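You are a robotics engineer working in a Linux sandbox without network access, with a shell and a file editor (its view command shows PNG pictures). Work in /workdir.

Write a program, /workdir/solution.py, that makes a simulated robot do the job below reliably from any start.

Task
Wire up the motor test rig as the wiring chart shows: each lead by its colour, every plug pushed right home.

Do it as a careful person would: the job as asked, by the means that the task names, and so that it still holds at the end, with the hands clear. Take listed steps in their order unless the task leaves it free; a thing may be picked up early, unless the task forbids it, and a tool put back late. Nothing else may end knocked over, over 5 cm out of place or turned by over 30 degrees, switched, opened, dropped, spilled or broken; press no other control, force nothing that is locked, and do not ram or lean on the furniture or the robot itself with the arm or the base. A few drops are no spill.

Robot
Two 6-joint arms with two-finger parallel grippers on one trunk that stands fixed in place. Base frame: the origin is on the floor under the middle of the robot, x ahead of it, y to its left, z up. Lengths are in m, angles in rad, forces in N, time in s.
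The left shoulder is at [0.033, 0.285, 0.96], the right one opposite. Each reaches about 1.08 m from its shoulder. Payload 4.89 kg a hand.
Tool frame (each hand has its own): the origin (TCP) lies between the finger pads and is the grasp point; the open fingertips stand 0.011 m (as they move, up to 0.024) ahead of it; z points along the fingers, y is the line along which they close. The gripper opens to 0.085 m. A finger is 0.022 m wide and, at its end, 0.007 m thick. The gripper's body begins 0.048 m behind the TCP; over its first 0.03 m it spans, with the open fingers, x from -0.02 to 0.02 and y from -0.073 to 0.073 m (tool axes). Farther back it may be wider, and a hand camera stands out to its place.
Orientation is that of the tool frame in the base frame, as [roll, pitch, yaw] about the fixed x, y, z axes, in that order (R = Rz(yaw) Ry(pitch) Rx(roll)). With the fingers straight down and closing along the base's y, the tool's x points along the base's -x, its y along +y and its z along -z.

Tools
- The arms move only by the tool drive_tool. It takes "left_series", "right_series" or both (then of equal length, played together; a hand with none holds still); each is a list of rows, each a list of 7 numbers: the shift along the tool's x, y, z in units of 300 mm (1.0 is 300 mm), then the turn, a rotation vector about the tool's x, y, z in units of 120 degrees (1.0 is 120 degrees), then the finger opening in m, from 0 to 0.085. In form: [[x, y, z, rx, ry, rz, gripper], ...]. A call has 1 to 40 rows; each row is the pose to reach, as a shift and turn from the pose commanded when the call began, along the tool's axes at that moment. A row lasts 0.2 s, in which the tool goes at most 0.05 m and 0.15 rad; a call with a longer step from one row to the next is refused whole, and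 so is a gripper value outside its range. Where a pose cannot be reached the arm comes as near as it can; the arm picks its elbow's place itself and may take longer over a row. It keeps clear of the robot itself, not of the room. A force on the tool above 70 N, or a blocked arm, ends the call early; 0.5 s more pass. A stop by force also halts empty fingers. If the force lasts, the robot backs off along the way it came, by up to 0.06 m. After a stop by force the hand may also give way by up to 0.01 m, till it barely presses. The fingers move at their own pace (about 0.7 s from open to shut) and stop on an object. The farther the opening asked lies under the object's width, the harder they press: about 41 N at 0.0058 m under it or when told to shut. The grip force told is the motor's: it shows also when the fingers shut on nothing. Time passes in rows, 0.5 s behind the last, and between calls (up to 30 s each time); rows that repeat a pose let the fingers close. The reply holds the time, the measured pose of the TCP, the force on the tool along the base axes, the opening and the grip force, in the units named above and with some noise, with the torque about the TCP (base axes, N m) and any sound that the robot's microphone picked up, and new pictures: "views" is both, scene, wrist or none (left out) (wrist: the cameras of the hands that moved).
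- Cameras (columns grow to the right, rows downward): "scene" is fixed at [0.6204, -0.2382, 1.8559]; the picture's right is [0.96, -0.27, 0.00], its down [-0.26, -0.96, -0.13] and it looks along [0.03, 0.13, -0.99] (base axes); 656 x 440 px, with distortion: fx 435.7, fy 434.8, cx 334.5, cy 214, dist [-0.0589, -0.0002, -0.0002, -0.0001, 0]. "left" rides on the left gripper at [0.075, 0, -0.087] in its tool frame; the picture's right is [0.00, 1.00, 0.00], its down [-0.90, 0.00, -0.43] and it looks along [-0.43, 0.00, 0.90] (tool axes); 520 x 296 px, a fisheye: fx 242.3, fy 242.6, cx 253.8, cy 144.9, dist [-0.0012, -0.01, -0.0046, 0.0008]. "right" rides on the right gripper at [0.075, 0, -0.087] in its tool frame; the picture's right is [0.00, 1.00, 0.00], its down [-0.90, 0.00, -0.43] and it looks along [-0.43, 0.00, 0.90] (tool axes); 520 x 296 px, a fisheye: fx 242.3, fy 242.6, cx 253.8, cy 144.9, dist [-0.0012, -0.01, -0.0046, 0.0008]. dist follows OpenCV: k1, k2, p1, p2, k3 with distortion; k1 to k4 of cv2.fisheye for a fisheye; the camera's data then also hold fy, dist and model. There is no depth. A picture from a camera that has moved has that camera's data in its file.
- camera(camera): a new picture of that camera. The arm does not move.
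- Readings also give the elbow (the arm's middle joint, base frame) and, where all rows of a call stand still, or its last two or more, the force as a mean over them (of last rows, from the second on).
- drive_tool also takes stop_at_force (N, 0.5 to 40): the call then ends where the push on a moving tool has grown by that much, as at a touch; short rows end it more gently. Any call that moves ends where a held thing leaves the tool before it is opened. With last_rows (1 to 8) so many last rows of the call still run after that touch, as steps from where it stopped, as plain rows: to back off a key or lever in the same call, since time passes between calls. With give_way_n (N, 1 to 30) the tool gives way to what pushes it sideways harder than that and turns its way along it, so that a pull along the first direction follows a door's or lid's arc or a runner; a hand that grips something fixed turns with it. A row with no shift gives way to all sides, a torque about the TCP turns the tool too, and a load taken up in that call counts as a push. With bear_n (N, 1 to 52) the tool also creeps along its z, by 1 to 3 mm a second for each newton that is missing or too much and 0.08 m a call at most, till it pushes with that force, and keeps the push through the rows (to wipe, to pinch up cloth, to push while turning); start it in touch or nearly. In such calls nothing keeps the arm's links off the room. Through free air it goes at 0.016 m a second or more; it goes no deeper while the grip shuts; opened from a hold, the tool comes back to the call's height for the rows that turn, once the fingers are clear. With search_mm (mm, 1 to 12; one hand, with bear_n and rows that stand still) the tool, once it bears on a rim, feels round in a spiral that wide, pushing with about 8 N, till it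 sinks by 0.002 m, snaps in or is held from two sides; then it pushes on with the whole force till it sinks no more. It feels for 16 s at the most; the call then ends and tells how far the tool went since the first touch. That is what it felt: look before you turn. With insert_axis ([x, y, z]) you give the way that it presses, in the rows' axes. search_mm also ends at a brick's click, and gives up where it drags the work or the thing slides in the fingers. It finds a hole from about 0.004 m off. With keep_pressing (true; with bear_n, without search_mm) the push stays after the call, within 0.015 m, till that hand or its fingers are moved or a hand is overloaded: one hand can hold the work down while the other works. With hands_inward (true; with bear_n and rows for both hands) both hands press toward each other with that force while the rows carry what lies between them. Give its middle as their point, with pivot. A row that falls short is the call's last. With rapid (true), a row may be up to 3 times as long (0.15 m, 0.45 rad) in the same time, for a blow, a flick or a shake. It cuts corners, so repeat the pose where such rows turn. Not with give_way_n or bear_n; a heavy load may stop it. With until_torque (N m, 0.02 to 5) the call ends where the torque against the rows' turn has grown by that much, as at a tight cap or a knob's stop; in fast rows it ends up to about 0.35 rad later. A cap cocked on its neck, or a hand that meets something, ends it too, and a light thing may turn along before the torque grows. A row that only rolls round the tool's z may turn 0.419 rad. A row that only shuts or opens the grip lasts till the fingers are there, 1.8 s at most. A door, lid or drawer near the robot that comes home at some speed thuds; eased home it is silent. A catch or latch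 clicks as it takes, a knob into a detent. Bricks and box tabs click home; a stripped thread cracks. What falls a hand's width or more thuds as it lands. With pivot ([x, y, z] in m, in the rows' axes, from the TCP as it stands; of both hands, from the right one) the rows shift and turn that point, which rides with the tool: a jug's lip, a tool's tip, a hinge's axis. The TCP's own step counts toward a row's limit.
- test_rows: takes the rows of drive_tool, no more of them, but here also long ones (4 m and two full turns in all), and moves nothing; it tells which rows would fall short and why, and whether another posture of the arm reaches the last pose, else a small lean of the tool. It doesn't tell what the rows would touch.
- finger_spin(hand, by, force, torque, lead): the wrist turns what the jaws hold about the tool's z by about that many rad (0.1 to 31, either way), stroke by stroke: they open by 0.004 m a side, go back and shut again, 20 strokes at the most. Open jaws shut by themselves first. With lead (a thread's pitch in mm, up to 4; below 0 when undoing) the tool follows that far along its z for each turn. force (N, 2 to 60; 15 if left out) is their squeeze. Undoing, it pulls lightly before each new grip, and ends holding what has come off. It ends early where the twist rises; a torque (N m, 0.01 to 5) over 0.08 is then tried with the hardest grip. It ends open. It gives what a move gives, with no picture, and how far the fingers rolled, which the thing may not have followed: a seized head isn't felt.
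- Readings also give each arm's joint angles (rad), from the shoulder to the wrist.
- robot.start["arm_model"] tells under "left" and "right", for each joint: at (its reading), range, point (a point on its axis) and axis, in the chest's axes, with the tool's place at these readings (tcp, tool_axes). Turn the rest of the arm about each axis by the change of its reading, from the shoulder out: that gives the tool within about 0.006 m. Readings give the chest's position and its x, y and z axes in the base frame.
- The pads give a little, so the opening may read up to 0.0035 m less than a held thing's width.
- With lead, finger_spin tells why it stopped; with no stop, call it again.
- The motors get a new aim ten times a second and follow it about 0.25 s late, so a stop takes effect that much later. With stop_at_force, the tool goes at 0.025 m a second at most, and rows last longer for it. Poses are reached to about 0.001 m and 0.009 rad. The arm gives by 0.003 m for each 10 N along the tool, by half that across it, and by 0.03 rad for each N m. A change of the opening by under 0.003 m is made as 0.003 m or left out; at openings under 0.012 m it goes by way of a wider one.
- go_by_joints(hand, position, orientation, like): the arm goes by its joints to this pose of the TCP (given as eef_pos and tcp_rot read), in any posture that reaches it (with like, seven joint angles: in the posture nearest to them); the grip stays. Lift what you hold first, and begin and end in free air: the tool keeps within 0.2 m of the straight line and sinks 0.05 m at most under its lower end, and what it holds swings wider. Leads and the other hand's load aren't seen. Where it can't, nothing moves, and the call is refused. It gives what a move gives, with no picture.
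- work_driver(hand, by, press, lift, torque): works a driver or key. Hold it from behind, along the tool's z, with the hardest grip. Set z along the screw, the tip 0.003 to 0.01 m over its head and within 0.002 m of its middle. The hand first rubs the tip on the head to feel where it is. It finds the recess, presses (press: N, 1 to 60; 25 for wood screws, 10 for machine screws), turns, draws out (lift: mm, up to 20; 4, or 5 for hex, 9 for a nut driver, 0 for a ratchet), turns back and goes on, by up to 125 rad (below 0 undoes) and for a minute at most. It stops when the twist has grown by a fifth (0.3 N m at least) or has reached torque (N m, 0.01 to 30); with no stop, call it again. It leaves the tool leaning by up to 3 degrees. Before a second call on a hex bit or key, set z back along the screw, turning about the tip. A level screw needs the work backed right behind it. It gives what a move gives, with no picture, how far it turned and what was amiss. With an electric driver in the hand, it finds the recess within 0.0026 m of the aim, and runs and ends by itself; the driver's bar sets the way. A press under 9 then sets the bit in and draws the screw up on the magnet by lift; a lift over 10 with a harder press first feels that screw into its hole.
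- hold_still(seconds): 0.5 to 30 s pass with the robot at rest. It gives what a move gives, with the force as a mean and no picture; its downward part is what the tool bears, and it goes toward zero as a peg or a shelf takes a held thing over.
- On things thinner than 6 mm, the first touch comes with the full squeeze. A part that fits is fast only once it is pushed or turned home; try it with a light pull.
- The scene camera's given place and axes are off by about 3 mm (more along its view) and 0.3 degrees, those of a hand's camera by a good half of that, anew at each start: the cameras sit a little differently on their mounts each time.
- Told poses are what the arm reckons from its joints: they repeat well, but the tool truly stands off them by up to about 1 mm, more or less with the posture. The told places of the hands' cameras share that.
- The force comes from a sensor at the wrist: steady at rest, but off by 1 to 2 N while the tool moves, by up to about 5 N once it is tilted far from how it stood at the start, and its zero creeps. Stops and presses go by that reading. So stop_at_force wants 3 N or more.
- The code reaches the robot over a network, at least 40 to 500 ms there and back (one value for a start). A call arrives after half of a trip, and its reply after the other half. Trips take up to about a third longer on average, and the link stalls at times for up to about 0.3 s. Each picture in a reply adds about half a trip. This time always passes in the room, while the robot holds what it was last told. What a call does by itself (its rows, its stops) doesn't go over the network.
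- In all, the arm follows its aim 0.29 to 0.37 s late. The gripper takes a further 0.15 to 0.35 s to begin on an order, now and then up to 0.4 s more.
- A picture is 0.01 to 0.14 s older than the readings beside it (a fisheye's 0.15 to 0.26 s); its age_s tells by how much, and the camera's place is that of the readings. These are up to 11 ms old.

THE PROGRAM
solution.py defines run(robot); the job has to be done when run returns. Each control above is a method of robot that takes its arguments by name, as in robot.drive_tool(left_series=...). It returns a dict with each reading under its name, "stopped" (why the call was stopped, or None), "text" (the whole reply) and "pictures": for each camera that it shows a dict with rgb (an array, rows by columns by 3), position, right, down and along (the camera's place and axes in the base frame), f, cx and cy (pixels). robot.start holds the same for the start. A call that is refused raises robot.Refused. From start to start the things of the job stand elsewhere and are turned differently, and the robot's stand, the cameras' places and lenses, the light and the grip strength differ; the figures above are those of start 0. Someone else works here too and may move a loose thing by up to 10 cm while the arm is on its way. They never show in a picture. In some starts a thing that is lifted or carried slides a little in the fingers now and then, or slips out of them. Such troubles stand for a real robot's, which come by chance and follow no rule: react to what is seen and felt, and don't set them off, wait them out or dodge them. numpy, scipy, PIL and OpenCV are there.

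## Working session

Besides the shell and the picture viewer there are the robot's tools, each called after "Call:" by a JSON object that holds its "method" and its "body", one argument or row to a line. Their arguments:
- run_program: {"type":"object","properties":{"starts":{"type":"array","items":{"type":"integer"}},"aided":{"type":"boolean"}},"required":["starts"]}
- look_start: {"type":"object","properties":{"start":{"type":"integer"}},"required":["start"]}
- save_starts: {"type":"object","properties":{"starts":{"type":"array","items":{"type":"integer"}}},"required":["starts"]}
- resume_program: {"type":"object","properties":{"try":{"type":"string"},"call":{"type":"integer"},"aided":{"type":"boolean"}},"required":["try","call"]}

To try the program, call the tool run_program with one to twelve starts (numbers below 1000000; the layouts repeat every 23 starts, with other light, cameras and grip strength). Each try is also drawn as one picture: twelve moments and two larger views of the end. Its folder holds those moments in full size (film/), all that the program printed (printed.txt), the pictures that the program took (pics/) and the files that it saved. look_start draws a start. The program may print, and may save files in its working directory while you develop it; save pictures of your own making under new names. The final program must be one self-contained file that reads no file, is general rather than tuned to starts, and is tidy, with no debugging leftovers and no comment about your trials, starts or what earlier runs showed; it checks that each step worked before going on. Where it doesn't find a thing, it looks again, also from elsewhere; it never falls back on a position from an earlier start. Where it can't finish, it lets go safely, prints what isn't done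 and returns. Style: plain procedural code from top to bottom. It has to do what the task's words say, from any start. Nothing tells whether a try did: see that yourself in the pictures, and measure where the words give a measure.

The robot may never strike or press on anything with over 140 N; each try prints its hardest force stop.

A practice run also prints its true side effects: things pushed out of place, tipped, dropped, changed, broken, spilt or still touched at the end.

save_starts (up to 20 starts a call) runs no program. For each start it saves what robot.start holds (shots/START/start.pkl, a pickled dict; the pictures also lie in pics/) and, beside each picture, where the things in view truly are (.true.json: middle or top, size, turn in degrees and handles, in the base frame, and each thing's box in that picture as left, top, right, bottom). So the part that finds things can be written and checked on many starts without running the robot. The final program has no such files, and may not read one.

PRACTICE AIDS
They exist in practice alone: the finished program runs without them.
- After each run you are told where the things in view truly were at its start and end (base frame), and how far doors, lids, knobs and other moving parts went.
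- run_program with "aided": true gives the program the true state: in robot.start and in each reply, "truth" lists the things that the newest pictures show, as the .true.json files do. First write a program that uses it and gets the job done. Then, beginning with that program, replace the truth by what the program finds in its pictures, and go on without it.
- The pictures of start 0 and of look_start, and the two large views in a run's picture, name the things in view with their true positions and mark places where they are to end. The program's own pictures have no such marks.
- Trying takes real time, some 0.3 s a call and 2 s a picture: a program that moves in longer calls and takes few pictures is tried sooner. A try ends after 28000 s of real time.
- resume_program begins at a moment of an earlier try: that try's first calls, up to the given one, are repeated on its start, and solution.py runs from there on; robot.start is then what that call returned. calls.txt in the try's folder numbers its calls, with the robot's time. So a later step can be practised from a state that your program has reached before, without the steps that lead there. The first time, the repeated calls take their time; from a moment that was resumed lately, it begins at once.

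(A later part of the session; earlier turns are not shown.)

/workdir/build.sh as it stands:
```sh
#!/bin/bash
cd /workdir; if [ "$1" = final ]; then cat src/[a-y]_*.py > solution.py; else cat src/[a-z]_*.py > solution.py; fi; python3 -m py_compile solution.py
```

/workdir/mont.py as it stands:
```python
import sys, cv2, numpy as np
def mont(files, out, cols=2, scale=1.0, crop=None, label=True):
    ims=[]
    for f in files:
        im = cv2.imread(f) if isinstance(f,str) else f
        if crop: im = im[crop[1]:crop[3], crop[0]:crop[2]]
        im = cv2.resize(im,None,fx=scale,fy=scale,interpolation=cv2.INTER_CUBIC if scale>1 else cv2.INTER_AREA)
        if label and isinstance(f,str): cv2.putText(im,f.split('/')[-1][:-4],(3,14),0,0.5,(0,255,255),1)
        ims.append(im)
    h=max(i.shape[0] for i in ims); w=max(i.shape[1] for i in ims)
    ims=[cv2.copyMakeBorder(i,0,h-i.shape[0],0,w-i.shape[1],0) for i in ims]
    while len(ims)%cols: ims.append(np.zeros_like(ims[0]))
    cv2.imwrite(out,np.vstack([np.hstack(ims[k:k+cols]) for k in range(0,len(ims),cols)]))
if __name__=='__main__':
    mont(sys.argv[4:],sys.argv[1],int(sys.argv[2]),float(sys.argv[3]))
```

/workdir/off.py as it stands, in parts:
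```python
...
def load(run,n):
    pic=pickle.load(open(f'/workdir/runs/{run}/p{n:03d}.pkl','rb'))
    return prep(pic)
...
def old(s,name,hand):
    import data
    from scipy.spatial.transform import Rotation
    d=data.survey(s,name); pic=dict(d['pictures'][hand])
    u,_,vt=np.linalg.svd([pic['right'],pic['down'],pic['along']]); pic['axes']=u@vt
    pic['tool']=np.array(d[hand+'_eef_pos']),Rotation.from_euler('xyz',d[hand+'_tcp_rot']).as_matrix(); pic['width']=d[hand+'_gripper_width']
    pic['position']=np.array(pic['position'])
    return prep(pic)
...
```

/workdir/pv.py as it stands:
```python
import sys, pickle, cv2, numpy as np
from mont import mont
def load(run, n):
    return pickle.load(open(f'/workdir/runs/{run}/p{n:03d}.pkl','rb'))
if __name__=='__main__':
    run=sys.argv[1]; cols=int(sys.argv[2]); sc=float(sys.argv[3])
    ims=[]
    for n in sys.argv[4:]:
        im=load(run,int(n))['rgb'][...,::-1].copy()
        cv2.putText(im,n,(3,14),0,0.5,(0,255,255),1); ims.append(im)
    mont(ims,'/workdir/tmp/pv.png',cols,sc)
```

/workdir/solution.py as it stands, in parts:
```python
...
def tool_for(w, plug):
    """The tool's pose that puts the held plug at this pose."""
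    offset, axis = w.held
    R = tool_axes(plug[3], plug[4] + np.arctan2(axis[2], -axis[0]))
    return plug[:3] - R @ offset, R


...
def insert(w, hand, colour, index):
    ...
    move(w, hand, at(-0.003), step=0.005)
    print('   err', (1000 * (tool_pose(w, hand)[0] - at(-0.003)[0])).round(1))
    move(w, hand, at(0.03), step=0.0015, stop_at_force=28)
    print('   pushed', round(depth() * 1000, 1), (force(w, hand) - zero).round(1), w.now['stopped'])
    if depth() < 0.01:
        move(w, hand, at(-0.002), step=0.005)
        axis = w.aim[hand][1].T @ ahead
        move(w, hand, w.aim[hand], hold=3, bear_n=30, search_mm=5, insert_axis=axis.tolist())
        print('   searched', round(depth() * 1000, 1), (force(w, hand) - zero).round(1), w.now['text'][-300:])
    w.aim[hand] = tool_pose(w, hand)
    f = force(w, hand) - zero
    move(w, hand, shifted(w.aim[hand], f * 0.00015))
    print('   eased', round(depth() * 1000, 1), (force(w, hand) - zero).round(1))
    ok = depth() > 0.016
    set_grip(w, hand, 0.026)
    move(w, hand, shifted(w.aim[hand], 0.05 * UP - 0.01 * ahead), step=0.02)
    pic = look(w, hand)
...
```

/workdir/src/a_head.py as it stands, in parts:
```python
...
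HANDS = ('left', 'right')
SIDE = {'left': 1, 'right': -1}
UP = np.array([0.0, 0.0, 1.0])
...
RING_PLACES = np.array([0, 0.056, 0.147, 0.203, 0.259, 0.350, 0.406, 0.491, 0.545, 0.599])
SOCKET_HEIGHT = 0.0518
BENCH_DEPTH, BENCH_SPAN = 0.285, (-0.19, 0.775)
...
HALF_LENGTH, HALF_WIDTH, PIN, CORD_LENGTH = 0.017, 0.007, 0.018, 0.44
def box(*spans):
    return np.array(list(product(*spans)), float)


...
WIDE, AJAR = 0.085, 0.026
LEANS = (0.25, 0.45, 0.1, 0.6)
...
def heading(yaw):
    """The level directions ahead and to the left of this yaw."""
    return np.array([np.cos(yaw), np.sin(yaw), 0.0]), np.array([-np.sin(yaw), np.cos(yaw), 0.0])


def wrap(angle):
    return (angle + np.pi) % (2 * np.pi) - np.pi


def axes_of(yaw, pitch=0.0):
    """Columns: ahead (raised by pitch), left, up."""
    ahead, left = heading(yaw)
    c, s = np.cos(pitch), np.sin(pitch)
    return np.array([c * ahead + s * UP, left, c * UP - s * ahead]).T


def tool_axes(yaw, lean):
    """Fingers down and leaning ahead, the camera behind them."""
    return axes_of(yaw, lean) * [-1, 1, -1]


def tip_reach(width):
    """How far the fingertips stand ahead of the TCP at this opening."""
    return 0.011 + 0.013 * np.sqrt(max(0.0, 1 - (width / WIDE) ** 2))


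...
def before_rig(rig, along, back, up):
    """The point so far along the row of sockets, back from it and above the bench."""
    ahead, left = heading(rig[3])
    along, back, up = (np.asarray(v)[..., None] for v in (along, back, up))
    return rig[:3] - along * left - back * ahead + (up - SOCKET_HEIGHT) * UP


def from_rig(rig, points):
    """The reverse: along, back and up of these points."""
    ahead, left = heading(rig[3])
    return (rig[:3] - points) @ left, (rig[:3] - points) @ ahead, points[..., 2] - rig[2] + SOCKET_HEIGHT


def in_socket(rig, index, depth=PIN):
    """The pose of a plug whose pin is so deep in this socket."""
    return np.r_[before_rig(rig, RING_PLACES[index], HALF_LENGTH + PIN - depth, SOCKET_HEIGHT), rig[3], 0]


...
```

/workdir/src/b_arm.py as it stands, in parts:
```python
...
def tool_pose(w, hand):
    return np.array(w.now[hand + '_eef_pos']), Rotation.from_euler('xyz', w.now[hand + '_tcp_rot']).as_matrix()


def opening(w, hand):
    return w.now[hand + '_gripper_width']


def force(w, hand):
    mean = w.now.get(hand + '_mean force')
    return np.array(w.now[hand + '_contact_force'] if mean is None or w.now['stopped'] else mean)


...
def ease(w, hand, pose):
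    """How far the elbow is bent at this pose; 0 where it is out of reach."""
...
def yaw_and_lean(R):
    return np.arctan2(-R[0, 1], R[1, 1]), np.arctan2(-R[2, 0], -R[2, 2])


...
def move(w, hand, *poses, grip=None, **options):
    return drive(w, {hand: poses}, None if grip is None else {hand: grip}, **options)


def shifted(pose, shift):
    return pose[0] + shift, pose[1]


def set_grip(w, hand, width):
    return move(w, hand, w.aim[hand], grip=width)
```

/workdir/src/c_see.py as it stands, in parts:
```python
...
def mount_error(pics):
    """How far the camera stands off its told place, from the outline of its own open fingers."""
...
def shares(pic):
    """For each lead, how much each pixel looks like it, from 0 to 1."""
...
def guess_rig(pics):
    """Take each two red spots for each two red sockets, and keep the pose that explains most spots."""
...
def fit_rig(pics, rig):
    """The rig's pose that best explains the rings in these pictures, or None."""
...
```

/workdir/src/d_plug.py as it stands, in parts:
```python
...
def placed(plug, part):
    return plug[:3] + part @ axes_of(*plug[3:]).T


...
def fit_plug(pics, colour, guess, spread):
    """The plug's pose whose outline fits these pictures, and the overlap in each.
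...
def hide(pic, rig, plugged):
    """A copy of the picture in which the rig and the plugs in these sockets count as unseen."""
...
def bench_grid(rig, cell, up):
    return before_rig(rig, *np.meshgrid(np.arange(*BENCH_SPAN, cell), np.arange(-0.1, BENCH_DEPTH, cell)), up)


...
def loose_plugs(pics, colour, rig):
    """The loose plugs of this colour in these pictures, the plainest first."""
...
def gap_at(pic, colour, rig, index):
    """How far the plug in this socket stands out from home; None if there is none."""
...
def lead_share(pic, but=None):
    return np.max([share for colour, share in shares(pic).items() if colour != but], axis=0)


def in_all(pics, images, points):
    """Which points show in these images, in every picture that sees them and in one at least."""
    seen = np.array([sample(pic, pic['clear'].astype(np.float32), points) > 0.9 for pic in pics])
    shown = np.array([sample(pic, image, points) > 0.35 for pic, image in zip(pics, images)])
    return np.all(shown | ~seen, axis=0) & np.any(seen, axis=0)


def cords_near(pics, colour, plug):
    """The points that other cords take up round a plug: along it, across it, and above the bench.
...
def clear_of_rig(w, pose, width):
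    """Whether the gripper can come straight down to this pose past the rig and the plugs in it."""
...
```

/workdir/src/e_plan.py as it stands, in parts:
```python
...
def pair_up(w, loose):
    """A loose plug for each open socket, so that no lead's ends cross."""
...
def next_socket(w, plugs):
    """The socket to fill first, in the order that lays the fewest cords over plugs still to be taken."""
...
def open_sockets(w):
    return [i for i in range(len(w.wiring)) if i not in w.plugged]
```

```bash
cd /workdir && cat > src/f_job.py <<'EOF'
# ---------------------------------------------------------------- looking round

def facing_rig(w, along, back, up, lean):
    return before_rig(w.rig, along, back, up), tool_axes(w.rig[3], lean)


def raised(w, hand, up=0.16):
    """The hand's pose, lifted to this height above the bench if it is lower."""
    pose = w.aim[hand]
    return shifted(pose, max(0, up - from_rig(w.rig, pose[0])[2]) * UP)


def look_along_rig(w):
    pics = {hand: [] for hand in HANDS}
    for alongs in ((0.05, 0.39), (0.21, 0.55)):
        drive(w, {hand: [facing_rig(w, along, 0.07, 0.13, 0.45)] for hand, along in zip(HANDS, alongs)})
        for hand in HANDS:
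            pics[hand].append(look(w, hand))
    return pics


def locate_rig(w):
    """Find the rig, and measure it with each hand's own camera."""
    for x, y, z, lean in ((0.66, 0.2, 1.0, 0.55), (0.55, 0.3, 1.1, 0.6), (0.72, 0.17, 1.02, 0.3)):
        drive(w, {hand: [(np.array([x, SIDE[hand] * y, z]), tool_axes(0, lean))] for hand in HANDS})
        far = {hand: look(w, hand) for hand in HANDS}
        w.rig = guess_rig(list(far.values()))
        if w.rig is None:
            continue
        near = look_along_rig(w)
        for hand in HANDS:
            error = mount_error([far[hand], *near[hand]])
            w.mount[hand] += error
            for pic in (far[hand], *near[hand]):
                pic['position'] = pic['position'] + pic['tool'][1] @ error
            rough = fit_rig([far[hand]], w.rig)
            w.rigs[hand] = fit_rig(near[hand], w.rig if rough is None else rough)
        if all(rig is not None for rig in w.rigs.values()):
            w.rig = np.mean(list(w.rigs.values()), axis=0)
            return True
    return False


def survey(w, turn):
    """Both hands' pictures of the bench from above; each turn has its own places."""
    apart, back, up, lean = ((0.2, 0.13, 0.27, -0.1), (0.3, 0.2, 0.24, 0.05), (0.14, 0.08, 0.24, -0.1))[turn % 3]
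    drive(w, {hand: [raised(w, hand), facing_rig(w, 0.3 - SIDE[hand] * apart, back, up, lean)] for hand in HANDS},
          {hand: WIDE for hand in HANDS})
    return [hide(look(w, hand), w.rig, w.plugged) for hand in HANDS]


# ---------------------------------------------------------------- taking a plug

def grasp_pose(w, hand, plug, lean, along=0.0):
    """The tool's pose with its fingertips just over the bench, on both sides of this plug."""
    R = tool_axes(plug[3], lean)
    bench = w.rigs[hand][2] - SOCKET_HEIGHT
    tip = np.r_[plug[:2], bench + 0.0012 + 0.011 * abs(np.sin(lean))] + (along - 0.002) * heading(plug[3])[0]
    return tip - tip_reach(2 * HALF_WIDTH) * R[:, 2], R


def can_reach(w, hand, pose):
    return ease(w, hand, pose) > 0.4


def way_in(w, hand, plug, cords, leans, entries):
    """The lean, and how far ahead of the plug's middle the fingers find room to come down; or None."""
    for lean in leans:
        if abs(plug[3]) > 1.9 or not can_reach(w, hand, grasp_pose(w, hand, plug, lean)):
            continue
        for entry in entries:
            x = cords[:, 0] + 0.002 - entry
            if np.sum((x < 0.012) & (x > -0.012 - cords[:, 2] * np.tan(lean))) < 3 and all(
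                    clear_of_rig(w, grasp_pose(w, hand, plug, lean, along), AJAR) for along in (entry, -0.008)):
                return lean, entry
    return None


def stand_aside(w, hand):
    """The other hand's path out of this one's way."""
    other = HANDS[hand == 'left']
    return {other: [facing_rig(w, 0.3 - SIDE[other] * 0.42, 0.27, 0.32, 0)]}


def come_down(w, hand, pose):
    move(w, hand, shifted(pose, 0.03 * UP), shifted(pose, 0.016 * UP), step=0.02, hold=0)
    return move(w, hand, pose, step=0.003, stop_at_force=7)


def go_up(w, hand):
    set_grip(w, hand, AJAR)
    move(w, hand, raised(w, hand, 0.1))


def take(w, hand, colour, plug, leans, pics):
    """Take this plug by its sides. Tells 'held', 'blocked' or 'missed'."""
    above = grasp_pose(w, hand, plug, LEANS[0])
    drive(w, {hand: [shifted(above, 0.1 * UP)], **stand_aside(w, hand)}, {hand: AJAR})
    high = hide(look(w, hand), w.rig, w.plugged)
    seen, overlap = fit_plug([high], colour, plug, [0.01, 0.01, 0.001, 0.3, 0.01])
    report(w, 'high', hand, colour, seen, overlap)
    if overlap < 0.55 or np.linalg.norm(seen[:3] - plug[:3]) > 0.008:
        return 'missed'
    plug = np.r_[seen[:2], w.rigs[hand][2] - SOCKET_HEIGHT + HALF_WIDTH, seen[3], 0]
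    way = way_in(w, hand, plug, cords_near([high, *pics], colour, plug), leans, np.arange(0, 0.041, 0.004))
    note('way', way, len(cords_near([high, *pics], colour, plug)))
    if way is None:
        return 'blocked'
    lean, entry = way
    if not come_down(w, hand, grasp_pose(w, hand, plug, lean, entry)):
        go_up(w, hand)
        return 'missed'
    if entry:
        move(w, hand, *(grasp_pose(w, hand, plug, lean, along) for along in (-0.008, 0)), step=0.006)
    low = look(w, hand)
    seen, overlap = fit_plug([low], colour, plug, [0.01, 0.01, 0.0001, 0.3, 0.003])
    report(w, 'down', hand, colour, seen, overlap)
    off = axes_of(plug[3]).T @ (seen[:3] - plug[:3])
    top = placed(seen, box(np.linspace(-0.011, 0.007, 10), (-0.004, 0, 0.004), [HALF_WIDTH]))
    crossed = in_all([low], [lead_share(low, colour)], top[None]).sum() > 2
    note('off', off.round(4), crossed)
    if overlap < 0.5 or abs(off[0]) > 0.004 or abs(off[1]) > 0.005 or crossed:
        go_up(w, hand)
        return 'blocked' if crossed else 'missed'
    set_grip(w, hand, 0)
    if not holds_plug(w, hand):
        go_up(w, hand)
        return 'blocked'
    p, R = tool_pose(w, hand)
    w.held = R.T @ (seen[:3] - p) * [1, 0, 1], yaw_and_lean(R)[1]
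    return 'held'


def holds_plug(w, hand):
    return abs(opening(w, hand) - 2 * HALF_WIDTH) < 0.0009


def tool_for(w, plug):
    """The tool's pose that puts the held plug at this pose."""
    offset, lean = w.held
    R = tool_axes(plug[3], lean)
    return plug[:3] - R @ offset, R


def held_plug(w, hand):
    p, R = tool_pose(w, hand)
    yaw, lean = yaw_and_lean(R)
    return np.r_[p + R @ w.held[0], yaw, lean - w.held[1]]


# ---------------------------------------------------------------- plugging in

def depth(w, hand):
    """How deep the held plug's pin stands behind the rig's face."""
    return HALF_LENGTH + PIN - from_rig(w.rigs[hand], held_plug(w, hand)[:3])[1]


def push(w, hand, to, newtons):
    """Push the held plug straight on to this depth, or till it resists so much."""
    way = (to - depth(w, hand)) * heading(w.rigs[hand][3])[0]
    free = move(w, hand, shifted(w.aim[hand], way), step=0.0015, stop_at_force=newtons)
    note('push', to, newtons, free, 'depth', round(depth(w, hand) * 1000, 1), force(w, hand).round(1))
    return free


def carry(w, hand, colour, index):
    """Draw the held plug out from under other cords, and bring it before its socket."""
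    rig, start = w.rigs[hand], w.aim[hand]
    out = heading(yaw_and_lean(start[1])[0])[0] + heading(rig[3])[0]
    drawn = shifted(start, 0.002 * UP - 0.03 * out / np.linalg.norm(out))
    move(w, hand, drawn, shifted(drawn, 0.085 * UP), step=0.02, hold=0)
    far, near = (tool_for(w, in_socket(rig, index, d)) for d in (-0.045, -0.012))
    move(w, hand, shifted(far, 0.04 * UP), step=0.03, hold=0)
    move(w, hand, near, step=0.015)
    settle(w, hand, near)
    report(w, 'front', hand, colour, *fit_plug([look(w, hand)], colour, held_plug(w, hand), [0.01, 0.001, 0.0002, 0.02, 0.005]))
    return holds_plug(w, hand)


def feel_in(w, hand):
    """Get the pin's tip into the socket before it."""
    push(w, hand, 0.007, 10)
    if -0.004 < depth(w, hand) < 0.003:
        axis = w.aim[hand][1].T @ heading(w.rigs[hand][3])[0]
        move(w, hand, w.aim[hand], bear_n=10, search_mm=5, insert_axis=axis.tolist())
        w.aim[hand] = tool_pose(w, hand)
        note('searched', round(depth(w, hand) * 1000, 1), force(w, hand).round(1))
    return depth(w, hand) >= 0.003


def let_go_at_rig(w, hand):
    set_grip(w, hand, AJAR)
    move(w, hand, shifted(w.aim[hand], 0.06 * UP), step=0.02)


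def push_home(w, hand, index):
    """Push the held plug home, let go, and look; take it and push again while it stands out."""
    rig, colour = w.rigs[hand], w.wiring[index]
    for _ in range(3):
        push(w, hand, PIN + 0.012, 28)
        let_go_at_rig(w, hand)
        gap = gap_at(look(w, hand), colour, rig, index)
        report(w, f'gap {gap}', hand, colour, in_socket(rig, index), 0)
        if gap is None or gap < 0.002:
            return gap is not None
        grip_at_rig(w, hand, index, gap)
    let_go_at_rig(w, hand)
    return True


def grip_at_rig(w, hand, index, gap):
    """Take a plug that stands out of its socket by this gap."""
    lean = LEANS[0]
    w.held = tool_axes(0, lean).T @ [0.002, 0, 0.002] + [0, 0, tip_reach(2 * HALF_WIDTH)], lean
    pose = tool_for(w, in_socket(w.rigs[hand], index, PIN - gap))
    move(w, hand, shifted(pose, 0.05 * UP), grip=AJAR)
    settle(w, hand, shifted(pose, 0.05 * UP))
    come_down(w, hand, pose)
    set_grip(w, hand, 0)


# ---------------------------------------------------------------- making room

def good_places(w, pics, index, points):
    """How well a loose plug for this socket would lie at these points: clear of other cords and near the socket."""
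    cell = 0.004
    grid = bench_grid(w.rig, cell, 0.003)
    taken = np.any([in_all([pic], [lead_share(pic, w.wiring[index])], grid) for pic in pics], axis=0)
    room = cell * cv2.distanceTransform((~taken).astype(np.uint8), cv2.DIST_L2, 5)
    along, back, _ = from_rig(w.rig, points)
    at = [np.clip((v / cell).astype(int), 0, n - 1) for v, n in zip((back + 0.1, along - BENCH_SPAN[0]), room.shape)]
    return np.minimum(room[at[0], at[1]], 0.035) - 0.15 * np.hypot(along - RING_PLACES[index], back - 0.13)


def stretch(w, index, points):
    """How far these points lie from the lead's plugged end; 0 while it has none."""
    ends = [in_socket(w.rig, i, -0.015)[:3] for i in w.plugged if w.wiring[i] == w.wiring[index]]
    return np.max([np.linalg.norm(points - end, axis=-1) for end in ends] + [0 * points[..., 0]], axis=0)


def put_down(w, hand, index, pics):
    """Lay the held plug on a free place of the bench."""
    rig, lean = w.rigs[hand], w.held[1]
    places = before_rig(rig, *box(RING_PLACES[index] + np.arange(-0.1, 0.101, 0.01), np.arange(0.1, 0.2, 0.01), [0]).T)
    score = good_places(w, pics, index, places) - (stretch(w, index, places) > 0.36)
    poses = (grasp_pose(w, hand, np.r_[place, rig[3], 0], lean) for place in places[np.argsort(-score)])
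    pose = next(pose for pose in poses if can_reach(w, hand, pose))
    back = shifted(w.aim[hand], -0.03 * heading(rig[3])[0])
    move(w, hand, back, shifted(back, 0.03 * UP), shifted(pose, 0.06 * UP), step=0.02, hold=0)
    come_down(w, hand, shifted(pose, 0.002 * UP))
    go_up(w, hand)


def cord_places(w, pics, colour):
    """Poses along the stretches of this lead's cord that lie on the bench."""
    cell = 0.002
    grid = bench_grid(w.rig, cell, 0.003)
    own = in_all(pics, [shares(pic)[colour] for pic in pics], grid)
    smooth = cv2.GaussianBlur(own.astype(np.float32), (0, 0), 2)
    back, along = np.gradient(smooth)
    bb, ba, aa = (cv2.GaussianBlur(v, (0, 0), 3) for v in (back * back, back * along, along * along))
    straight = np.hypot(aa - bb, 2 * ba) > 0.75 * (aa + bb)
    middle = own & straight & (smooth < 0.7) & (smooth > 0.85 * cv2.dilate(smooth, np.ones((3, 3))))
    yaw = w.rig[3] - 0.5 * np.arctan2(2 * ba, aa - bb)
    return np.c_[grid[middle] + (HALF_WIDTH - 0.003) * UP, yaw[middle], 0 * yaw[middle]]


def draw_out(w, index, plug, pics):
    """Pull a plug that cannot be taken where it lies to a better place, by its cord."""
    colour = w.wiring[index]
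    holds = cord_places(w, pics, colour)
    far = np.linalg.norm(holds[:, :3] - plug[:3], axis=1)
    for k in [k for k in np.argsort(far + w.luck.uniform(0, 0.01, len(far))) if 0.045 < far[k] < 0.2][::4]:
        hold = holds[k]
        cords = cords_near(pics, colour, hold)
        ways = [(hand, way_in(w, hand, hold, cords, (0.0, 0.25, 0.45), [0])) for hand in HANDS]
        ways = [(hand, way[0]) for hand, way in ways if way]
        ends = hold[:3] + np.array([r * heading(a)[0] for r in (0.05, 0.08) for a in np.arange(24) * np.pi / 12])
        taut = np.linalg.norm(plug[:3] - ends, axis=1)
        score = good_places(w, pics, index, ends + (plug[:3] - ends) * (far[k] / taut)[:, None])
        back = from_rig(w.rig, ends)[1]
        fit = (taut > far[k] + 0.04) & (back > 0.09) & (back < BENCH_DEPTH) & (
            stretch(w, index, ends) <= max(stretch(w, index, hold[:3]), CORD_LENGTH - 0.04 - far[k]))
        for end in ends[fit][np.argsort(-score[fit])]:
            for hand, lean in sorted(ways, key=lambda way: way[1]):
                start, stop = (grasp_pose(w, hand, np.r_[p, hold[3:]], lean) for p in (hold[:3], end))
                if can_reach(w, hand, stop):
                    note('tug', hand, lean, hold.round(3), end.round(3))
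                    drive(w, {hand: [raised(w, hand), shifted(start, 0.1 * UP)], **stand_aside(w, hand)}, {hand: AJAR})
                    if come_down(w, hand, start):
                        set_grip(w, hand, 0)
                        note('cord', opening(w, hand))
                        move(w, hand, shifted(stop, 0.004 * UP), step=0.005, stop_at_force=8)
                    go_up(w, hand)
                    return True
    return False


# ---------------------------------------------------------------- the job

def connect(w, index, plug, pics):
    """One try at bringing this plug into this socket."""
    colour = w.wiring[index]

    def at_socket(hand, lean):
        return facing_rig(w, RING_PLACES[index], 0.022, 0.072, lean)

    hand = max(HANDS, key=lambda h: min(ease(w, h, grasp_pose(w, h, plug, LEANS[0])), ease(w, h, at_socket(h, LEANS[0]))))
    leans = [lean for lean in LEANS if can_reach(w, hand, at_socket(hand, lean))]
    result = 'blocked'
    if way_in(w, hand, plug, np.zeros((0, 3)), leans, [0]):
        result = take(w, hand, colour, plug, leans, pics)
    note('take', result)
    if result == 'blocked':
        draw_out(w, index, plug, pics)
    elif result == 'held':
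        if not (carry(w, hand, colour, index) and feel_in(w, hand)):
            put_down(w, hand, index, pics)
        elif push_home(w, hand, index):
            w.plugged.add(index)


def run(robot):
    w = SimpleNamespace(robot=robot, now=robot.start, rig=None, rigs={}, held=None, plugged=set(),
                        grip={hand: WIDE for hand in HANDS}, mount={hand: np.zeros(3) for hand in HANDS},
                        luck=np.random.default_rng(0))
    w.aim = {hand: tool_pose(w, hand) for hand in HANDS}
    locate_rig(w)
    note('rig', w.rigs, w.mount)
    w.wiring = ['yellow', 'red', 'red', 'black', 'green', 'yellow', 'blue', 'blue', 'black', 'green']
    turn = 0
    for _ in range(ROUNDS):
        if not open_sockets(w):
            break
        pics = survey(w, turn)
        loose = {colour: loose_plugs(pics, colour, w.rig) for colour in {w.wiring[i] for i in open_sockets(w)}}
        plugs = pair_up(w, loose)
        index = next_socket(w, plugs)
        note('ROUND', _, 'socket', index, 'missing', set(open_sockets(w)) - set(plugs), {c: len(v) for c, v in loose.items()})
        if index is None:
            turn += 1
            continue
        connect(w, index, plugs[index], pics)
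    survey(w, 0)


EOF
cat >> src/b_arm.py <<'EOF'
def settle(w, hand, pose):
    """After a stop the commanded pose is known only roughly: correct it by where the hand came to rest."""
    for _ in range(2):
        p, R = tool_pose(w, hand)
        if np.linalg.norm(p - pose[0]) < 0.0009 and Rotation.from_matrix(R.T @ pose[1]).magnitude() < 0.012:
            break
        w.aim[hand] = p, R
        move(w, hand, pose)


EOF
cat > src/z_dev.py <<'EOF'
import pickle, time, traceback
ROUNDS = 16
_look, _run, _drive = look, run, drive
DEV = SimpleNamespace(n=0, truth=[], log=None, t=time.time())
np.set_printoptions(suppress=True, linewidth=250)


def note(*a):
    if DEV.log is None: DEV.log = open('log.txt', 'w')
    print(*a, file=DEV.log, flush=True)


class Tap:
    def __init__(self, robot):
        self.r, self.start, self.Refused, self.calls = robot, robot.start, robot.Refused, 0
    def __getattr__(self, name):
        def call(**kw):
            out = getattr(self.r, name)(**kw)
            self.calls += 1
            if name == 'camera': DEV.truth = out.get('truth') or []
            extra = [l for l in out['text'].split('\n') if any(k in l for k in ('sound', 'heard', 'click', 'thud', 'short', 'microphone'))]
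            if extra: note('      TEXT', extra)
            return out
        return call


def drive(w, paths, grips=None, **kw):
    want = {h: p[-1] for h, p in paths.items()}
    ok = _drive(w, paths, grips, **kw)
    text = f"      c{w.robot.calls} t{w.now['clock']:.1f}"
    for h in paths:
        p, R = tool_pose(w, h)
        text += f" {h[0]} {p.round(3)} e{((p - want[h][0]) * 1000).round(1)} r{(Rotation.from_matrix(R @ want[h][1].T).as_rotvec() * 1000).round(0)} F{force(w, h).round(0)} w{opening(w, h):.4f}"
    note(text, '' if ok else w.now['stopped'][:90])
    return ok


def true_plugs(colour=None):
    out = []
    for t in DEV.truth:
        if t['name'].endswith('plug') and (colour is None or t['name'].startswith(colour)):
            yaw = np.radians(t.get('yaw', 0) + 90); pitch = np.radians(90 - t.get('tilt', 90))
            out.append(np.r_[t['centre'] - 0.009 * axes_of(yaw, pitch)[:, 0], yaw, pitch])
    return out


def look(w, hand):
    pic = _look(w, hand)
    DEV.n += 1
    pickle.dump(dict({k: v for k, v in pic.items() if k not in ('log', 'clear')}, truth=DEV.truth, hand=hand, clock=w.now['clock'],
                     rig=w.rig, rigs=w.rigs, plugged=set(w.plugged), held=w.held, call=w.robot.calls), open(f'p{DEV.n:03d}.pkl', 'wb'))
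    return pic


def report(w, tag, hand, colour, plug, overlap):
    text = f"  p{DEV.n:03d} {tag} {hand[0]} {colour} {np.round(plug, 3)} ov {overlap:.2f}"
    T = true_plugs(colour)
    if T:
        t = min(T, key=lambda t: np.linalg.norm(t[:3] - plug[:3]))
        err = lambda p: np.r_[axes_of(t[3]).T @ (p[:3] - t[:3]) * 1000, np.degrees(wrap(p[3:] - t[3:]))].round(1)
        text += f' err {err(plug)}'
        if tag == 'front': text += f' held-err {err(held_plug(w, hand))}'
    note(text)


def run(robot):
    try:
        _run(Tap(robot))
    except Exception:
        note(traceback.format_exc()); print(traceback.format_exc()[-600:])
    note('real time', round(time.time() - DEV.t))
EOF
./build.sh
```

```text
(no output)
```

Call:
{"method": "run_program", "body": {
  "starts": [5],
  "aided": true
}}

```text
start 5: the program ran to its end; ended at 549 s after 266 calls; force stops 0; side effects: none; picture: runs/009_start5/film.png
truly, at the start (base frame, m): red lead middle [0.56, 0.277, 0.736]; red plug middle [0.684, 0.32, 0.747], turned -87.0 degrees; red plug middle [0.688, 0.248, 0.747], turned -87.0 degrees; yellow lead middle [0.654, 0.026, 0.744]; yellow plug middle [0.759, 0.108, 0.747], turned -65.0 degrees; yellow plug middle [0.785, 0.038, 0.747], turned -68.0 degrees; black lead middle [0.672, -0.099, 0.745]; black plug middle [0.788, -0.04, 0.747], turned -80.0 degrees; black plug middle [0.805, -0.111, 0.747], turned -79.0 degrees; green lead middle [0.67, -0.203, 0.743]; green plug middle [0.802, -0.207, 0.747], turned -108.0 degrees; green plug middle [0.78, -0.276, 0.747], turned -108.0 degrees; blue lead middle [0.71, -0.496, 0.743]; blue plug middle [0.822, -0.426, 0.747], turned -74.0 degrees; blue plug middle [0.842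, -0.495, 0.747], turned -74.0 degrees
truly, at the end (base frame, m): red lead middle [0.731, 0.143, 0.763]; red plug middle [0.854, 0.192, 0.792], turned -90.0 degrees; red plug middle [0.854, 0.101, 0.792], turned -90.0 degrees; yellow lead middle [0.769, 0.069, 0.76]; yellow plug middle [0.854, 0.248, 0.792], turned -89.0 degrees; yellow plug middle [0.854, -0.102, 0.792], turned -90.0 degrees; black lead middle [0.813, -0.116, 0.789]; black plug middle [0.854, 0.045, 0.792], turned -90.0 degrees; black plug middle [0.854, -0.297, 0.792], turned -91.0 degrees; green lead middle [0.775, -0.17, 0.76]; green plug middle [0.854, -0.011, 0.792], turned -90.0 degrees; green plug middle [0.854, -0.351, 0.792], turned -90.0 degrees; blue lead middle [0.729, -0.201, 0.763]; blue plug middle [0.85, -0.158, 0.792], turned -90.0 degrees; blue plug middle [0.854, -0.243, 0.792], turned -90.0 degrees
truly, parts that move: radio tuning knob turns from 0 (shut) to 270 (open) degrees: 0 at the start, 0 to 0 on the way, 0 at the end
```

```bash
cd /workdir; cut -c1-200 runs/009_start5/log.txt | head -75; echo ......; grep -v '^      c' runs/009_start5/log.txt | cut -c1-200 | tail -n +22
```

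```text
      c1 t2.3 l [0.66 0.2  1.  ] e[0.1 0.  0. ] r[ 1.  2. -1.] F[-0.  0.  2.] w0.0853 r [ 0.66  -0.199  1.   ] e[-0.2  0.6 -0.1] r[1. 1. 4.] F[-0.  0. -1.] w0.0853 
      c4 t6.1 l [0.794 0.196 0.869] e[ 0.  -0.3 -0.1] r[-1.  0. -2.] F[-0.  0.  1.] w0.0853 r [ 0.794 -0.143  0.869] e[-0.1  0.8 -0.3] r[-1.  1. -2.] F[ 1.  0. -2.] w0.0853 
      c7 t9.5 l [0.794 0.036 0.87 ] e[ 0.3 -0.5  0.5] r[-0.  0. -2.] F[-1.  0.  1.] w0.0853 r [ 0.794 -0.304  0.87 ] e[-0.   0.   0.4] r[1. 0. 1.] F[-0.  0. -1.] w0.0853 
rig {'left': array([ 0.86074287,  0.24783735,  0.79279144, -0.00112183]), 'right': array([ 0.86192549,  0.24758928,  0.79283192, -0.00041824])} {'left': array([ 0.00220506,  0.0021427 , -0.00423355]),
      c10 t13.6 l [0.731 0.148 1.012] e[-0.4 -0.2  0.5] r[ 2. -2. -3.] F[-1. -0. -0.] w0.0853 r [ 0.73  -0.252  1.011] e[-0.6  0.5  0.4] r[-2. -2.  1.] F[-1.  0.  0.] w0.0853 
ROUND 0 socket 9 missing set() {'black': 2, 'green': 2, 'yellow': 2, 'red': 2, 'blue': 2}
      c13 t18.5 r [ 0.764 -0.272  0.868] e[-0.4  0.2  0.2] r[ 1. -0. -1.] F[-1.  0.  0.] w0.0265 l [0.591 0.368 1.061] e[-0.1 -0.   0.2] r[-6.  2. -5.] F[-0.  0. -0.] w0.0853 
  p009 high r green [ 0.772 -0.273  0.747 -0.311 -0.001] ov 0.95 err [ 0.2 -0.1  0.4  0.2 -0.1]
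way (0.25, np.float64(0.0)) 0
      c15 t21.3 r [ 0.764 -0.271  0.785] e[0.3 0.2 0.8] r[ 1. -0. -3.] F[ 0.  0. -0.] w0.0265 
      c16 t23.9 r [ 0.764 -0.271  0.768] e[ 0.3  0.2 -0. ] r[ 1. -0. -3.] F[-0.  0. -1.] w0.0265 
  p010 down r green [ 0.772 -0.273  0.748 -0.31  -0.001] ov 0.95 err [ 0.1  0.2  1.   0.2 -0. ]
off [-0.0001  0.0003 -0.    ] False
      c18 t27.0 r [ 0.764 -0.271  0.768] e[ 0.3  0.2 -0. ] r[ 1. -0. -3.] F[-0.  0. -1.] w0.0140 
take held
      c19 t29.5 r [ 0.734 -0.266  0.855] e[-0.2  0.4  0.1] r[ 1. -0. -3.] F[-0.  0. -1.] w0.0140 
      c20 t31.4 r [ 0.774 -0.351  0.853] e[-0.2  0.2 -0.1] r[ 3. -5.  3.] F[ 0.  0. -1.] w0.0140 
      c21 t33.6 r [ 0.807 -0.351  0.813] e[ 0.2  0.3 -0. ] r[ 2. -1.  2.] F[-0.  0. -1.] w0.0140 
  p011 front r green [ 0.816 -0.351  0.793 -0.005 -0.002] ov 0.95 err [ 0.9  0.1  0.7 -0.3 -0.1] held-err [-0.1 -0.1  0.8  0.1  0.1]
      c23 t38.3 r [ 0.825 -0.351  0.813] e[-0.9  0.2  0.6] r[-1.  2. -1.] F[-5. -1.  0.] w0.0140 
push 0.007 10 True depth 5.8 [-4.7 -1.2  0.2]
      TEXT ['heard: snap']
      c24 t42.5 r [ 0.838 -0.351  0.813] e[-12.    0.3  -0. ] r[-5. 18. -1.] F[-4. -2. -0.] w0.0140 stopped in row 17 (right hand): the force on the tool changed by as much as was asked; the
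push 0.03 28 False depth 18.6 [-4.  -1.5 -0.3]
      c25 t44.6 r [ 0.839 -0.351  0.813] e[0.7 0.3 0.6] r[  9. -16.   0.] F[-1. -0. -1.] w0.0259 
      c26 t46.9 r [ 0.838 -0.351  0.873] e[-0.2 -0.1  0.5] r[  9. -16.   0.] F[-0.  0. -1.] w0.0259 
  p012 gap -0.0006165685129824565 r green [ 0.845 -0.351  0.793 -0.     0.   ] ov 0.00 err [-0.3 -0.4  0.7 -0.   1. ]
      c28 t50.6 l [0.73  0.147 1.012] e[-1.3 -1.1  0.7] r[-8.  1. -2.] F[ 0. -1.  0.] w0.0853 r [ 0.727 -0.253  1.01 ] e[-3.5 -1.1 -0.9] r[  4. -21.  -1.] F[ 0.  0. -0.] w0.0853 
ROUND 1 socket 8 missing set() {'black': 2, 'green': 1, 'yellow': 2, 'red': 2, 'blue': 2}
      c31 t55.4 r [ 0.786 -0.116  0.869] e[-1.1 -0.1  0.8] r[  5. -14.  -1.] F[-0.  0.  0.] w0.0259 l [0.591 0.367 1.061] e[-0.5 -0.7  0.2] r[-8.  0. -4.] F[-1.  0. -0.] w0.0853 
  p015 high r black [ 0.796 -0.114  0.747  0.198 -0.001] ov 0.88 err [-0.  -0.9  0.4  0.3 -0. ]
way (0.25, np.float64(0.0)) 0
      c33 t58.1 r [ 0.789 -0.115  0.785] e[0.6 0.1 1. ] r[  4. -14.   5.] F[-0. -0. -0.] w0.0259 
      c34 t60.8 r [ 0.789 -0.115  0.769] e[0.6 0.2 1.2] r[  4. -14.   5.] F[-0.  0. -0.] w0.0259 
  p016 down r black [ 0.795 -0.113  0.748  0.201 -0.001] ov 0.73 err [-0.9 -0.3  1.   0.5 -0.1]
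off [-0.0009  0.0006 -0.    ] False
      c36 t63.8 r [ 0.789 -0.115  0.769] e[0.6 0.2 1.2] r[  4. -14.   5.] F[-0.  0. -0.] w0.0140 
take held
      c37 t66.2 r [ 0.758 -0.119  0.855] e[-1.  -0.7  0.1] r[  4. -14.   5.] F[-0.  1. -1.] w0.0140 
      c38 t68.7 r [ 0.775 -0.298  0.854] e[-0.5 -0.2 -0.5] r[  3. -15.   5.] F[-0.  0. -1.] w0.0140 
      c39 t70.9 r [ 0.808 -0.297  0.814] e[ 0.2  0.1 -0.2] r[  7. -19.   4.] F[ 0. -0. -1.] w0.0140 
      c40 t72.6 r [ 0.809 -0.297  0.814] e[0.3 0.3 0.3] r[-2.  1. -2.] F[-0.  0. -1.] w0.0140 
  p017 front r black [ 0.816 -0.297  0.793 -0.016 -0.008] ov 0.83 err [ 1.1 -0.3  0.8 -0.9 -0.5] held-err [-0.  -0.1  1.1 -0.1 -0.1]
      c42 t77.2 r [ 0.826 -0.297  0.814] e[-1.4  0.5  0.3] r[-2.  5. -2.] F[-4.  0. -1.] w0.0140 
push 0.007 10 True depth 5.3 [-3.7  0.4 -0.6]
      TEXT ['heard: snap']
      c43 t81.4 r [ 0.839 -0.297  0.814] e[-12.8   0.5  -0.3] r[-3. 14. -2.] F[-3. -0. -1.] w0.0140 stopped in row 16 (right hand): the force on the tool changed by as much as was asked; the
push 0.03 28 False depth 18.4 [-2.6 -0.1 -0.8]
      c44 t83.5 r [ 0.839 -0.297  0.814] e[ 0.4 -0.1  0.4] r[ -0. -18.   0.] F[-1. -0. -1.] w0.0259 
      c45 t85.5 r [ 0.839 -0.298  0.874] e[-0.4 -0.7  0.6] r[  8. -12.   0.] F[-0.  0. -1.] w0.0259 
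  p018 gap -0.0008227524392835153 r black [ 0.845 -0.297  0.793 -0.     0.   ] ov 0.00 err [-0.3 -0.4  0.7 -0.   1. ]
      c47 t89.3 l [0.73  0.146 1.013] e[-1.3 -1.4  1.8] r[-7. -1. -2.] F[ 0. -0.  0.] w0.0853 r [ 0.729 -0.253  1.011] e[-1.9 -0.8 -0.3] r[  2. -14.  -3.] F[ 0.  0. -0.] w0.0853 
ROUND 2 socket 5 missing set() {'black': 1, 'green': 1, 'yellow': 2, 'red': 2, 'blue': 2}
      c50 t94.3 r [0.761 0.022 0.868] e[-0.8 -0.2  0.5] r[  2. -11.  -2.] F[ 0.  1. -1.] w0.0259 l [0.591 0.368 1.061] e[-0.4 -0.3  0.4] r[-4.  2. -3.] F[ 0. -0.  0.] w0.0853 
  p021 high r yellow [ 0.769  0.027  0.748  0.608 -0.001] ov 0.95 err [-0.4 -0.7  0.7 -0.2 -0.1]
way (0.25, np.float64(0.0)) 0
      c52 t97.0 r [0.763 0.022 0.784] e[ 0.7 -0.   0.3] r[  2. -13.  -4.] F[0. 1. 0.] w0.0259 
      c53 t99.6 r [0.763 0.022 0.768] e[ 0.6 -0.1  0.3] r[  2. -13.  -4.] F[ 0. -0. -0.] w0.0259 
  p022 down r yellow [ 0.768  0.027  0.748  0.619 -0.001] ov 0.90 err [-1.2  0.   1.   0.5 -0. ]
off [-0.0008  0.0007  0.    ] False
      c55 t102.5 r [0.763 0.022 0.769] e[ 0.6 -0.1  0.7] r[  2. -13.  -4.] F[-0. -0.  0.] w0.0140 
take held
      c56 t105.0 r [0.734 0.013 0.855] e[ 0.3 -0.6  0.1] r[  2. -13.  -4.] F[ 0.  1. -1.] w0.0140 
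      c57 t107.0 r [ 0.775 -0.104  0.854] e[ 0.1 -1.3  1. ] r[ -2. -14.  -4.] F[-0.  0. -2.] w0.0140 
      c58 t109.3 r [ 0.808 -0.103  0.814] e[ 0.4 -0.6  0.6] r[ -2. -14.  -2.] F[ 0. -0. -1.] w0.0140 
      c59 t111.0 r [ 0.808 -0.102  0.814] e[0.1 0.5 0.4] r[ 2. -2. -3.] F[ 0. -1. -1.] w0.0140 
  p023 front r yellow [ 0.816 -0.102  0.793 -0.01   0.001] ov 0.96 err [ 0.4  0.2  1.2 -0.5  0. ] held-err [-1.   0.1  1.3 -0.2  0.1]
      c61 t115.7 r [ 0.826 -0.102  0.814] e[-1.3  0.4  0.2] r[ 2.  2. -1.] F[-6.  0. -1.] w0.0140 
push 0.007 10 True depth 5.5 [-5.7  0.1 -0.8]
      TEXT ['heard: snap']
      c62 t119.8 r [ 0.838 -0.102  0.814] e[-13.4   0.6   0.2] r[ 2. 18. -1.] F[-1. -0. -2.] w0.0140 stopped in row 16 (right hand): the force on the tool changed by as much as was asked; the
push 0.03 28 False depth 17.6 [-1.3 -0.1 -1.6]
      c63 t121.8 r [ 0.838 -0.102  0.814] e[-0.4 -0.2  0.8] r[  2. -16.   0.] F[-1.  0. -1.] w0.0259 
      c64 t123.9 r [ 0.837 -0.102  0.874] e[-0.8 -0.7  0.4] r[  2. -16.   0.] F[-0.  0. -1.] w0.0259 
  p024 gap 0.0009475480107084058 r yellow [ 0.845 -0.102  0.793 -0.     0.   ] ov 0.00 err [-0.2 -0.4  0.7 -0.   1. ]
......
push 0.03 28 False depth 18.4 [-2.6 -0.1 -0.8]
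  p018 gap -0.0008227524392835153 r black [ 0.845 -0.297  0.793 -0.     0.   ] ov 0.00 err [-0.3 -0.4  0.7 -0.   1. ]
ROUND 2 socket 5 missing set() {'black': 1, 'green': 1, 'yellow': 2, 'red': 2, 'blue': 2}
  p021 high r yellow [ 0.769  0.027  0.748  0.608 -0.001] ov 0.95 err [-0.4 -0.7  0.7 -0.2 -0.1]
way (0.25, np.float64(0.0)) 0
  p022 down r yellow [ 0.768  0.027  0.748  0.619 -0.001] ov 0.90 err [-1.2  0.   1.   0.5 -0. ]
off [-0.0008  0.0007  0.    ] False
take held
  p023 front r yellow [ 0.816 -0.102  0.793 -0.01   0.001] ov 0.96 err [ 0.4  0.2  1.2 -0.5  0. ] held-err [-1.   0.1  1.3 -0.2  0.1]
push 0.007 10 True depth 5.5 [-5.7  0.1 -0.8]
      TEXT ['heard: snap']
push 0.03 28 False depth 17.6 [-1.3 -0.1 -1.6]
  p024 gap 0.0009475480107084058 r yellow [ 0.845 -0.102  0.793 -0.     0.   ] ov 0.00 err [-0.2 -0.4  0.7 -0.   1. ]
ROUND 3 socket 0 missing set() {'black': 1, 'green': 1, 'yellow': 1, 'red': 2, 'blue': 2}
  p027 high l yellow [ 0.751  0.1    0.748  0.896 -0.   ] ov 0.95 err [-0.3 -0.5  1.2 -0.7 -0. ]
way (0.25, np.float64(0.0)) 0
  p028 down l yellow [0.75  0.099 0.748 0.903 0.   ] ov 0.90 err [-1.6 -0.9  1.  -0.3  0. ]
off [-0.0014 -0.0004  0.    ] False
take held
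  p029 front l yellow [ 0.816  0.248  0.792 -0.002  0.002] ov 0.91 err [ 0.9 -0.3  1.5 -0.1  0.1] held-err [-1.1 -0.2  1.2 -0.2 -0.3]
push 0.007 10 True depth 6.1 [-5.8  2.1  2.2]
      TEXT ['heard: snap']
push 0.03 28 False depth 18.4 [-2.2  2.3 -0.5]
  p030 gap 0.00031388719642661683 l yellow [ 0.844  0.248  0.793 -0.001  0.   ] ov 0.00 err [-1.3 -0.1  0.6 -0.1  1. ]
ROUND 4 socket 2 missing set() {'green': 1, 'blue': 2, 'black': 1, 'red': 2}
  p033 high l red [ 0.678  0.247  0.748  0.051 -0.   ] ov 0.95 err [-1.4 -0.6  0.8 -0.1 -0. ]
way (0.25, np.float64(0.02)) 6
  p034 down l red [ 0.678  0.247  0.748  0.049 -0.001] ov 0.96 err [-1.5 -0.3  1.  -0.2 -0. ]
off [-0.0001  0.0004 -0.    ] False
take held
  p035 front l red [ 0.815  0.1    0.793 -0.011 -0.005] ov 0.94 err [-0.3  0.1  0.6 -0.6 -0.3] held-err [-1.6  0.3  0.7 -0.2 -0.2]
push 0.007 10 True depth 6.0 [-5.2  2.6  0.9]
      TEXT ['heard: snap']
push 0.03 28 False depth 19.5 [-1.6  2.  -0.5]
  p036 gap -0.00011389155820397054 l red [ 0.844  0.101  0.793 -0.001  0.   ] ov 0.00 err [-1.4 -0.1  0.6 -0.1  1. ]
ROUND 5 socket 1 missing set() {'green': 1, 'blue': 2, 'black': 1, 'red': 1}
  p039 high l red [ 0.679  0.311  0.748  1.155 -0.   ] ov 0.94 err [-1.1  0.5  0.9  0.2 -0. ]
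way (0.25, np.float64(0.028)) 51
  p040 down l red [ 0.68   0.31   0.748  1.156 -0.001] ov 0.92 err [-1.3 -0.3  1.   0.2 -0.1]
off [-0.0002 -0.0008 -0.    ] False
take held
  p041 front l red [ 0.814  0.192  0.793 -0.002 -0.01 ] ov 0.95 err [-0.6 -0.1  0.9 -0.1 -0.5] held-err [-1.5 -0.   1.  -0.3 -0.3]
push 0.007 10 True depth 6.0 [-4.7  1.3  1.4]
      TEXT ['heard: snap']
push 0.03 28 False depth 18.8 [-3.2  1.5 -0.3]
  p042 gap -0.0004627497058044515 l red [ 0.844  0.192  0.793 -0.001  0.   ] ov 0.00 err [-1.3 -0.1  0.6 -0.1  1. ]
ROUND 6 socket 4 missing set() {'green': 1, 'blue': 2, 'black': 1}
  p045 high r green [ 0.797 -0.206  0.748  0.171 -0.   ] ov 0.95 err [ 0.4 -0.8  0.6 -0.2 -0. ]
way (0.25, np.float64(0.0)) 1
  p046 down r green [ 0.796 -0.206  0.748  0.172 -0.001] ov 0.94 err [-0.3 -0.2  1.  -0.1 -0. ]
off [-0.0006  0.0006 -0.    ] False
take held
  p047 front r green [ 0.815 -0.012  0.793 -0.001 -0.005] ov 0.96 err [ 0.4  0.2  0.9 -0.1 -0.3] held-err [-0.7  0.2  1.   0.3 -0.2]
push 0.007 10 True depth 5.6 [-4.5 -0.6 -0.2]
      TEXT ['heard: snap']
push 0.03 28 False depth 18.2 [-0.3  0.6 -1.1]
  p048 gap 0.0003585012178508942 r green [ 0.845 -0.011  0.793 -0.     0.   ] ov 0.00 err [-0.2 -0.4  0.7 -0.   1. ]
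ROUND 7 socket 3 missing set() {'blue': 2, 'black': 1}
take blocked
tug left 0.0 [ 0.713 -0.058  0.748  0.821  0.   ] [ 0.644 -0.098  0.748]
cord 0.0024
ROUND 8 socket 3 missing set() {'blue': 2, 'black': 1}
take blocked
tug left 0.0 [ 0.709 -0.072  0.748  0.212  0.   ] [ 0.64  -0.032  0.748]
cord 0.0032
ROUND 9 socket 3 missing set() {'blue': 2, 'black': 1}
  p055 high l black [ 0.713 -0.034  0.747  0.65  -0.002] ov 0.82 err [-0.5 -0.9  0.6  0.3 -2.1]
way (0.25, np.float64(0.0)) 28
  p056 down l black [ 0.713 -0.035  0.748  0.669  0.   ] ov 0.65 err [-1.2 -1.1  1.3  1.4 -2. ]
off [-0.0007 -0.0002 -0.    ] False
take held
  p057 front l black [0.815 0.045 0.794 0.007 0.002] ov 0.83 err [-0.2 -0.4  0.5  0.4  0.1] held-err [-1.1 -0.2  0.6 -0.1  0.2]
push 0.007 10 True depth 5.6 [-4.8  0.6  0.7]
      TEXT ['heard: snap']
push 0.03 28 False depth 19.0 [-1.  -0.8 -0.9]
  p058 gap -0.002627568377558877 l black [ 0.844  0.045  0.793 -0.001  0.   ] ov 0.00 err [-1.5 -0.1  0.8 -0.1  0. ]
ROUND 10 socket 6 missing set() {'blue': 2}
  p061 high r blue [ 0.813 -0.429  0.748  0.284  0.   ] ov 0.95 err [-0.6 -0.7  1.1  0.3  0. ]
way (0.25, np.float64(0.016)) 55
take missed
ROUND 11 socket 6 missing set() {'blue': 2}
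  p064 high r blue [ 0.813 -0.429  0.748  0.291  0.   ] ov 0.95 err [-0.6 -0.5  1.2 -0.4  0. ]
way (0.25, np.float64(0.02)) 55
  p065 down r blue [ 0.811 -0.417  0.748  0.388 -0.002] ov 0.95 err [-0.2 -0.4  0.9 -0.8 -0.1]
off [ 0.0014  0.0125 -0.0001] False
take missed
ROUND 12 socket 6 missing set() {'blue': 2}
  p068 high r blue [ 0.811 -0.417  0.748  0.399  0.   ] ov 0.95 err [-0.3 -0.8  1.1 -0.2  0. ]
way (0.25, np.float64(0.012)) 117
  p069 down r blue [ 0.81  -0.417  0.748  0.4   -0.001] ov 0.95 err [-0.5 -0.1  1.  -0.1 -0.1]
off [-0.0002  0.0007 -0.    ] False
take held
  p070 front r blue [ 0.816 -0.158  0.793  0.003  0.002] ov 0.92 err [ 0.4  0.2  1.2  0.1 -0.9] held-err [-1.  -0.2  1.2 -0.4 -0.9]
push 0.007 10 True depth 5.2 [-5.1 -0.2  0.4]
push 0.03 28 False depth 15.7 [-2.4 -0.8 -0.4]
  p071 gap 0.0023720498848260434 r blue [ 0.845 -0.158  0.793 -0.     0.   ] ov 0.00 err [ 2.8 -0.4  0.8 -0.   0. ]
push 0.03 28 False depth 16.4 [-2.2 -0.6  1.2]
  p072 gap 0.0022947035743895554 r blue [ 0.845 -0.158  0.793 -0.     0.   ] ov 0.00 err [ 2.8 -0.4  0.8 -0.   0. ]
push 0.03 28 False depth 14.9 [-6.5 -1.   0.4]
  p073 gap 0.003090446144504943 r blue [ 0.845 -0.158  0.793 -0.     0.   ] ov 0.00 err [ 3.8 -0.4  0.8 -0.   0. ]
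ROUND 13 socket 7 missing set() {'blue': 1}
  p076 high r blue [ 0.82  -0.465  0.748 -1.141  0.   ] ov 0.94 err [-1.3  0.6  1.4 -0.4  0. ]
way (0.1, np.float64(0.0)) 0
  p077 down r blue [ 0.82  -0.465  0.748 -1.142 -0.001] ov 0.94 err [-1.4  0.8  1.  -0.4 -0.1]
off [-0.0001  0.0002 -0.    ] False
take held
  p078 front r blue [ 0.816 -0.243  0.792 -0.003 -0.001] ov 0.97 err [ 0.2 -0.3  0.3 -0.2 -0. ] held-err [-0.7 -0.5  0.4  0.1  0.1]
push 0.007 10 True depth 5.7 [-4.8 -0.1  1.9]
      TEXT ['heard: snap']
push 0.03 28 False depth 18.3 [-2.1  0.2  0.8]
  p079 gap 0.0004750752056292343 r blue [ 0.845 -0.243  0.793 -0.     0.   ] ov 0.00 err [-0.3 -0.4  0.8 -0.   0. ]
real time 982
```

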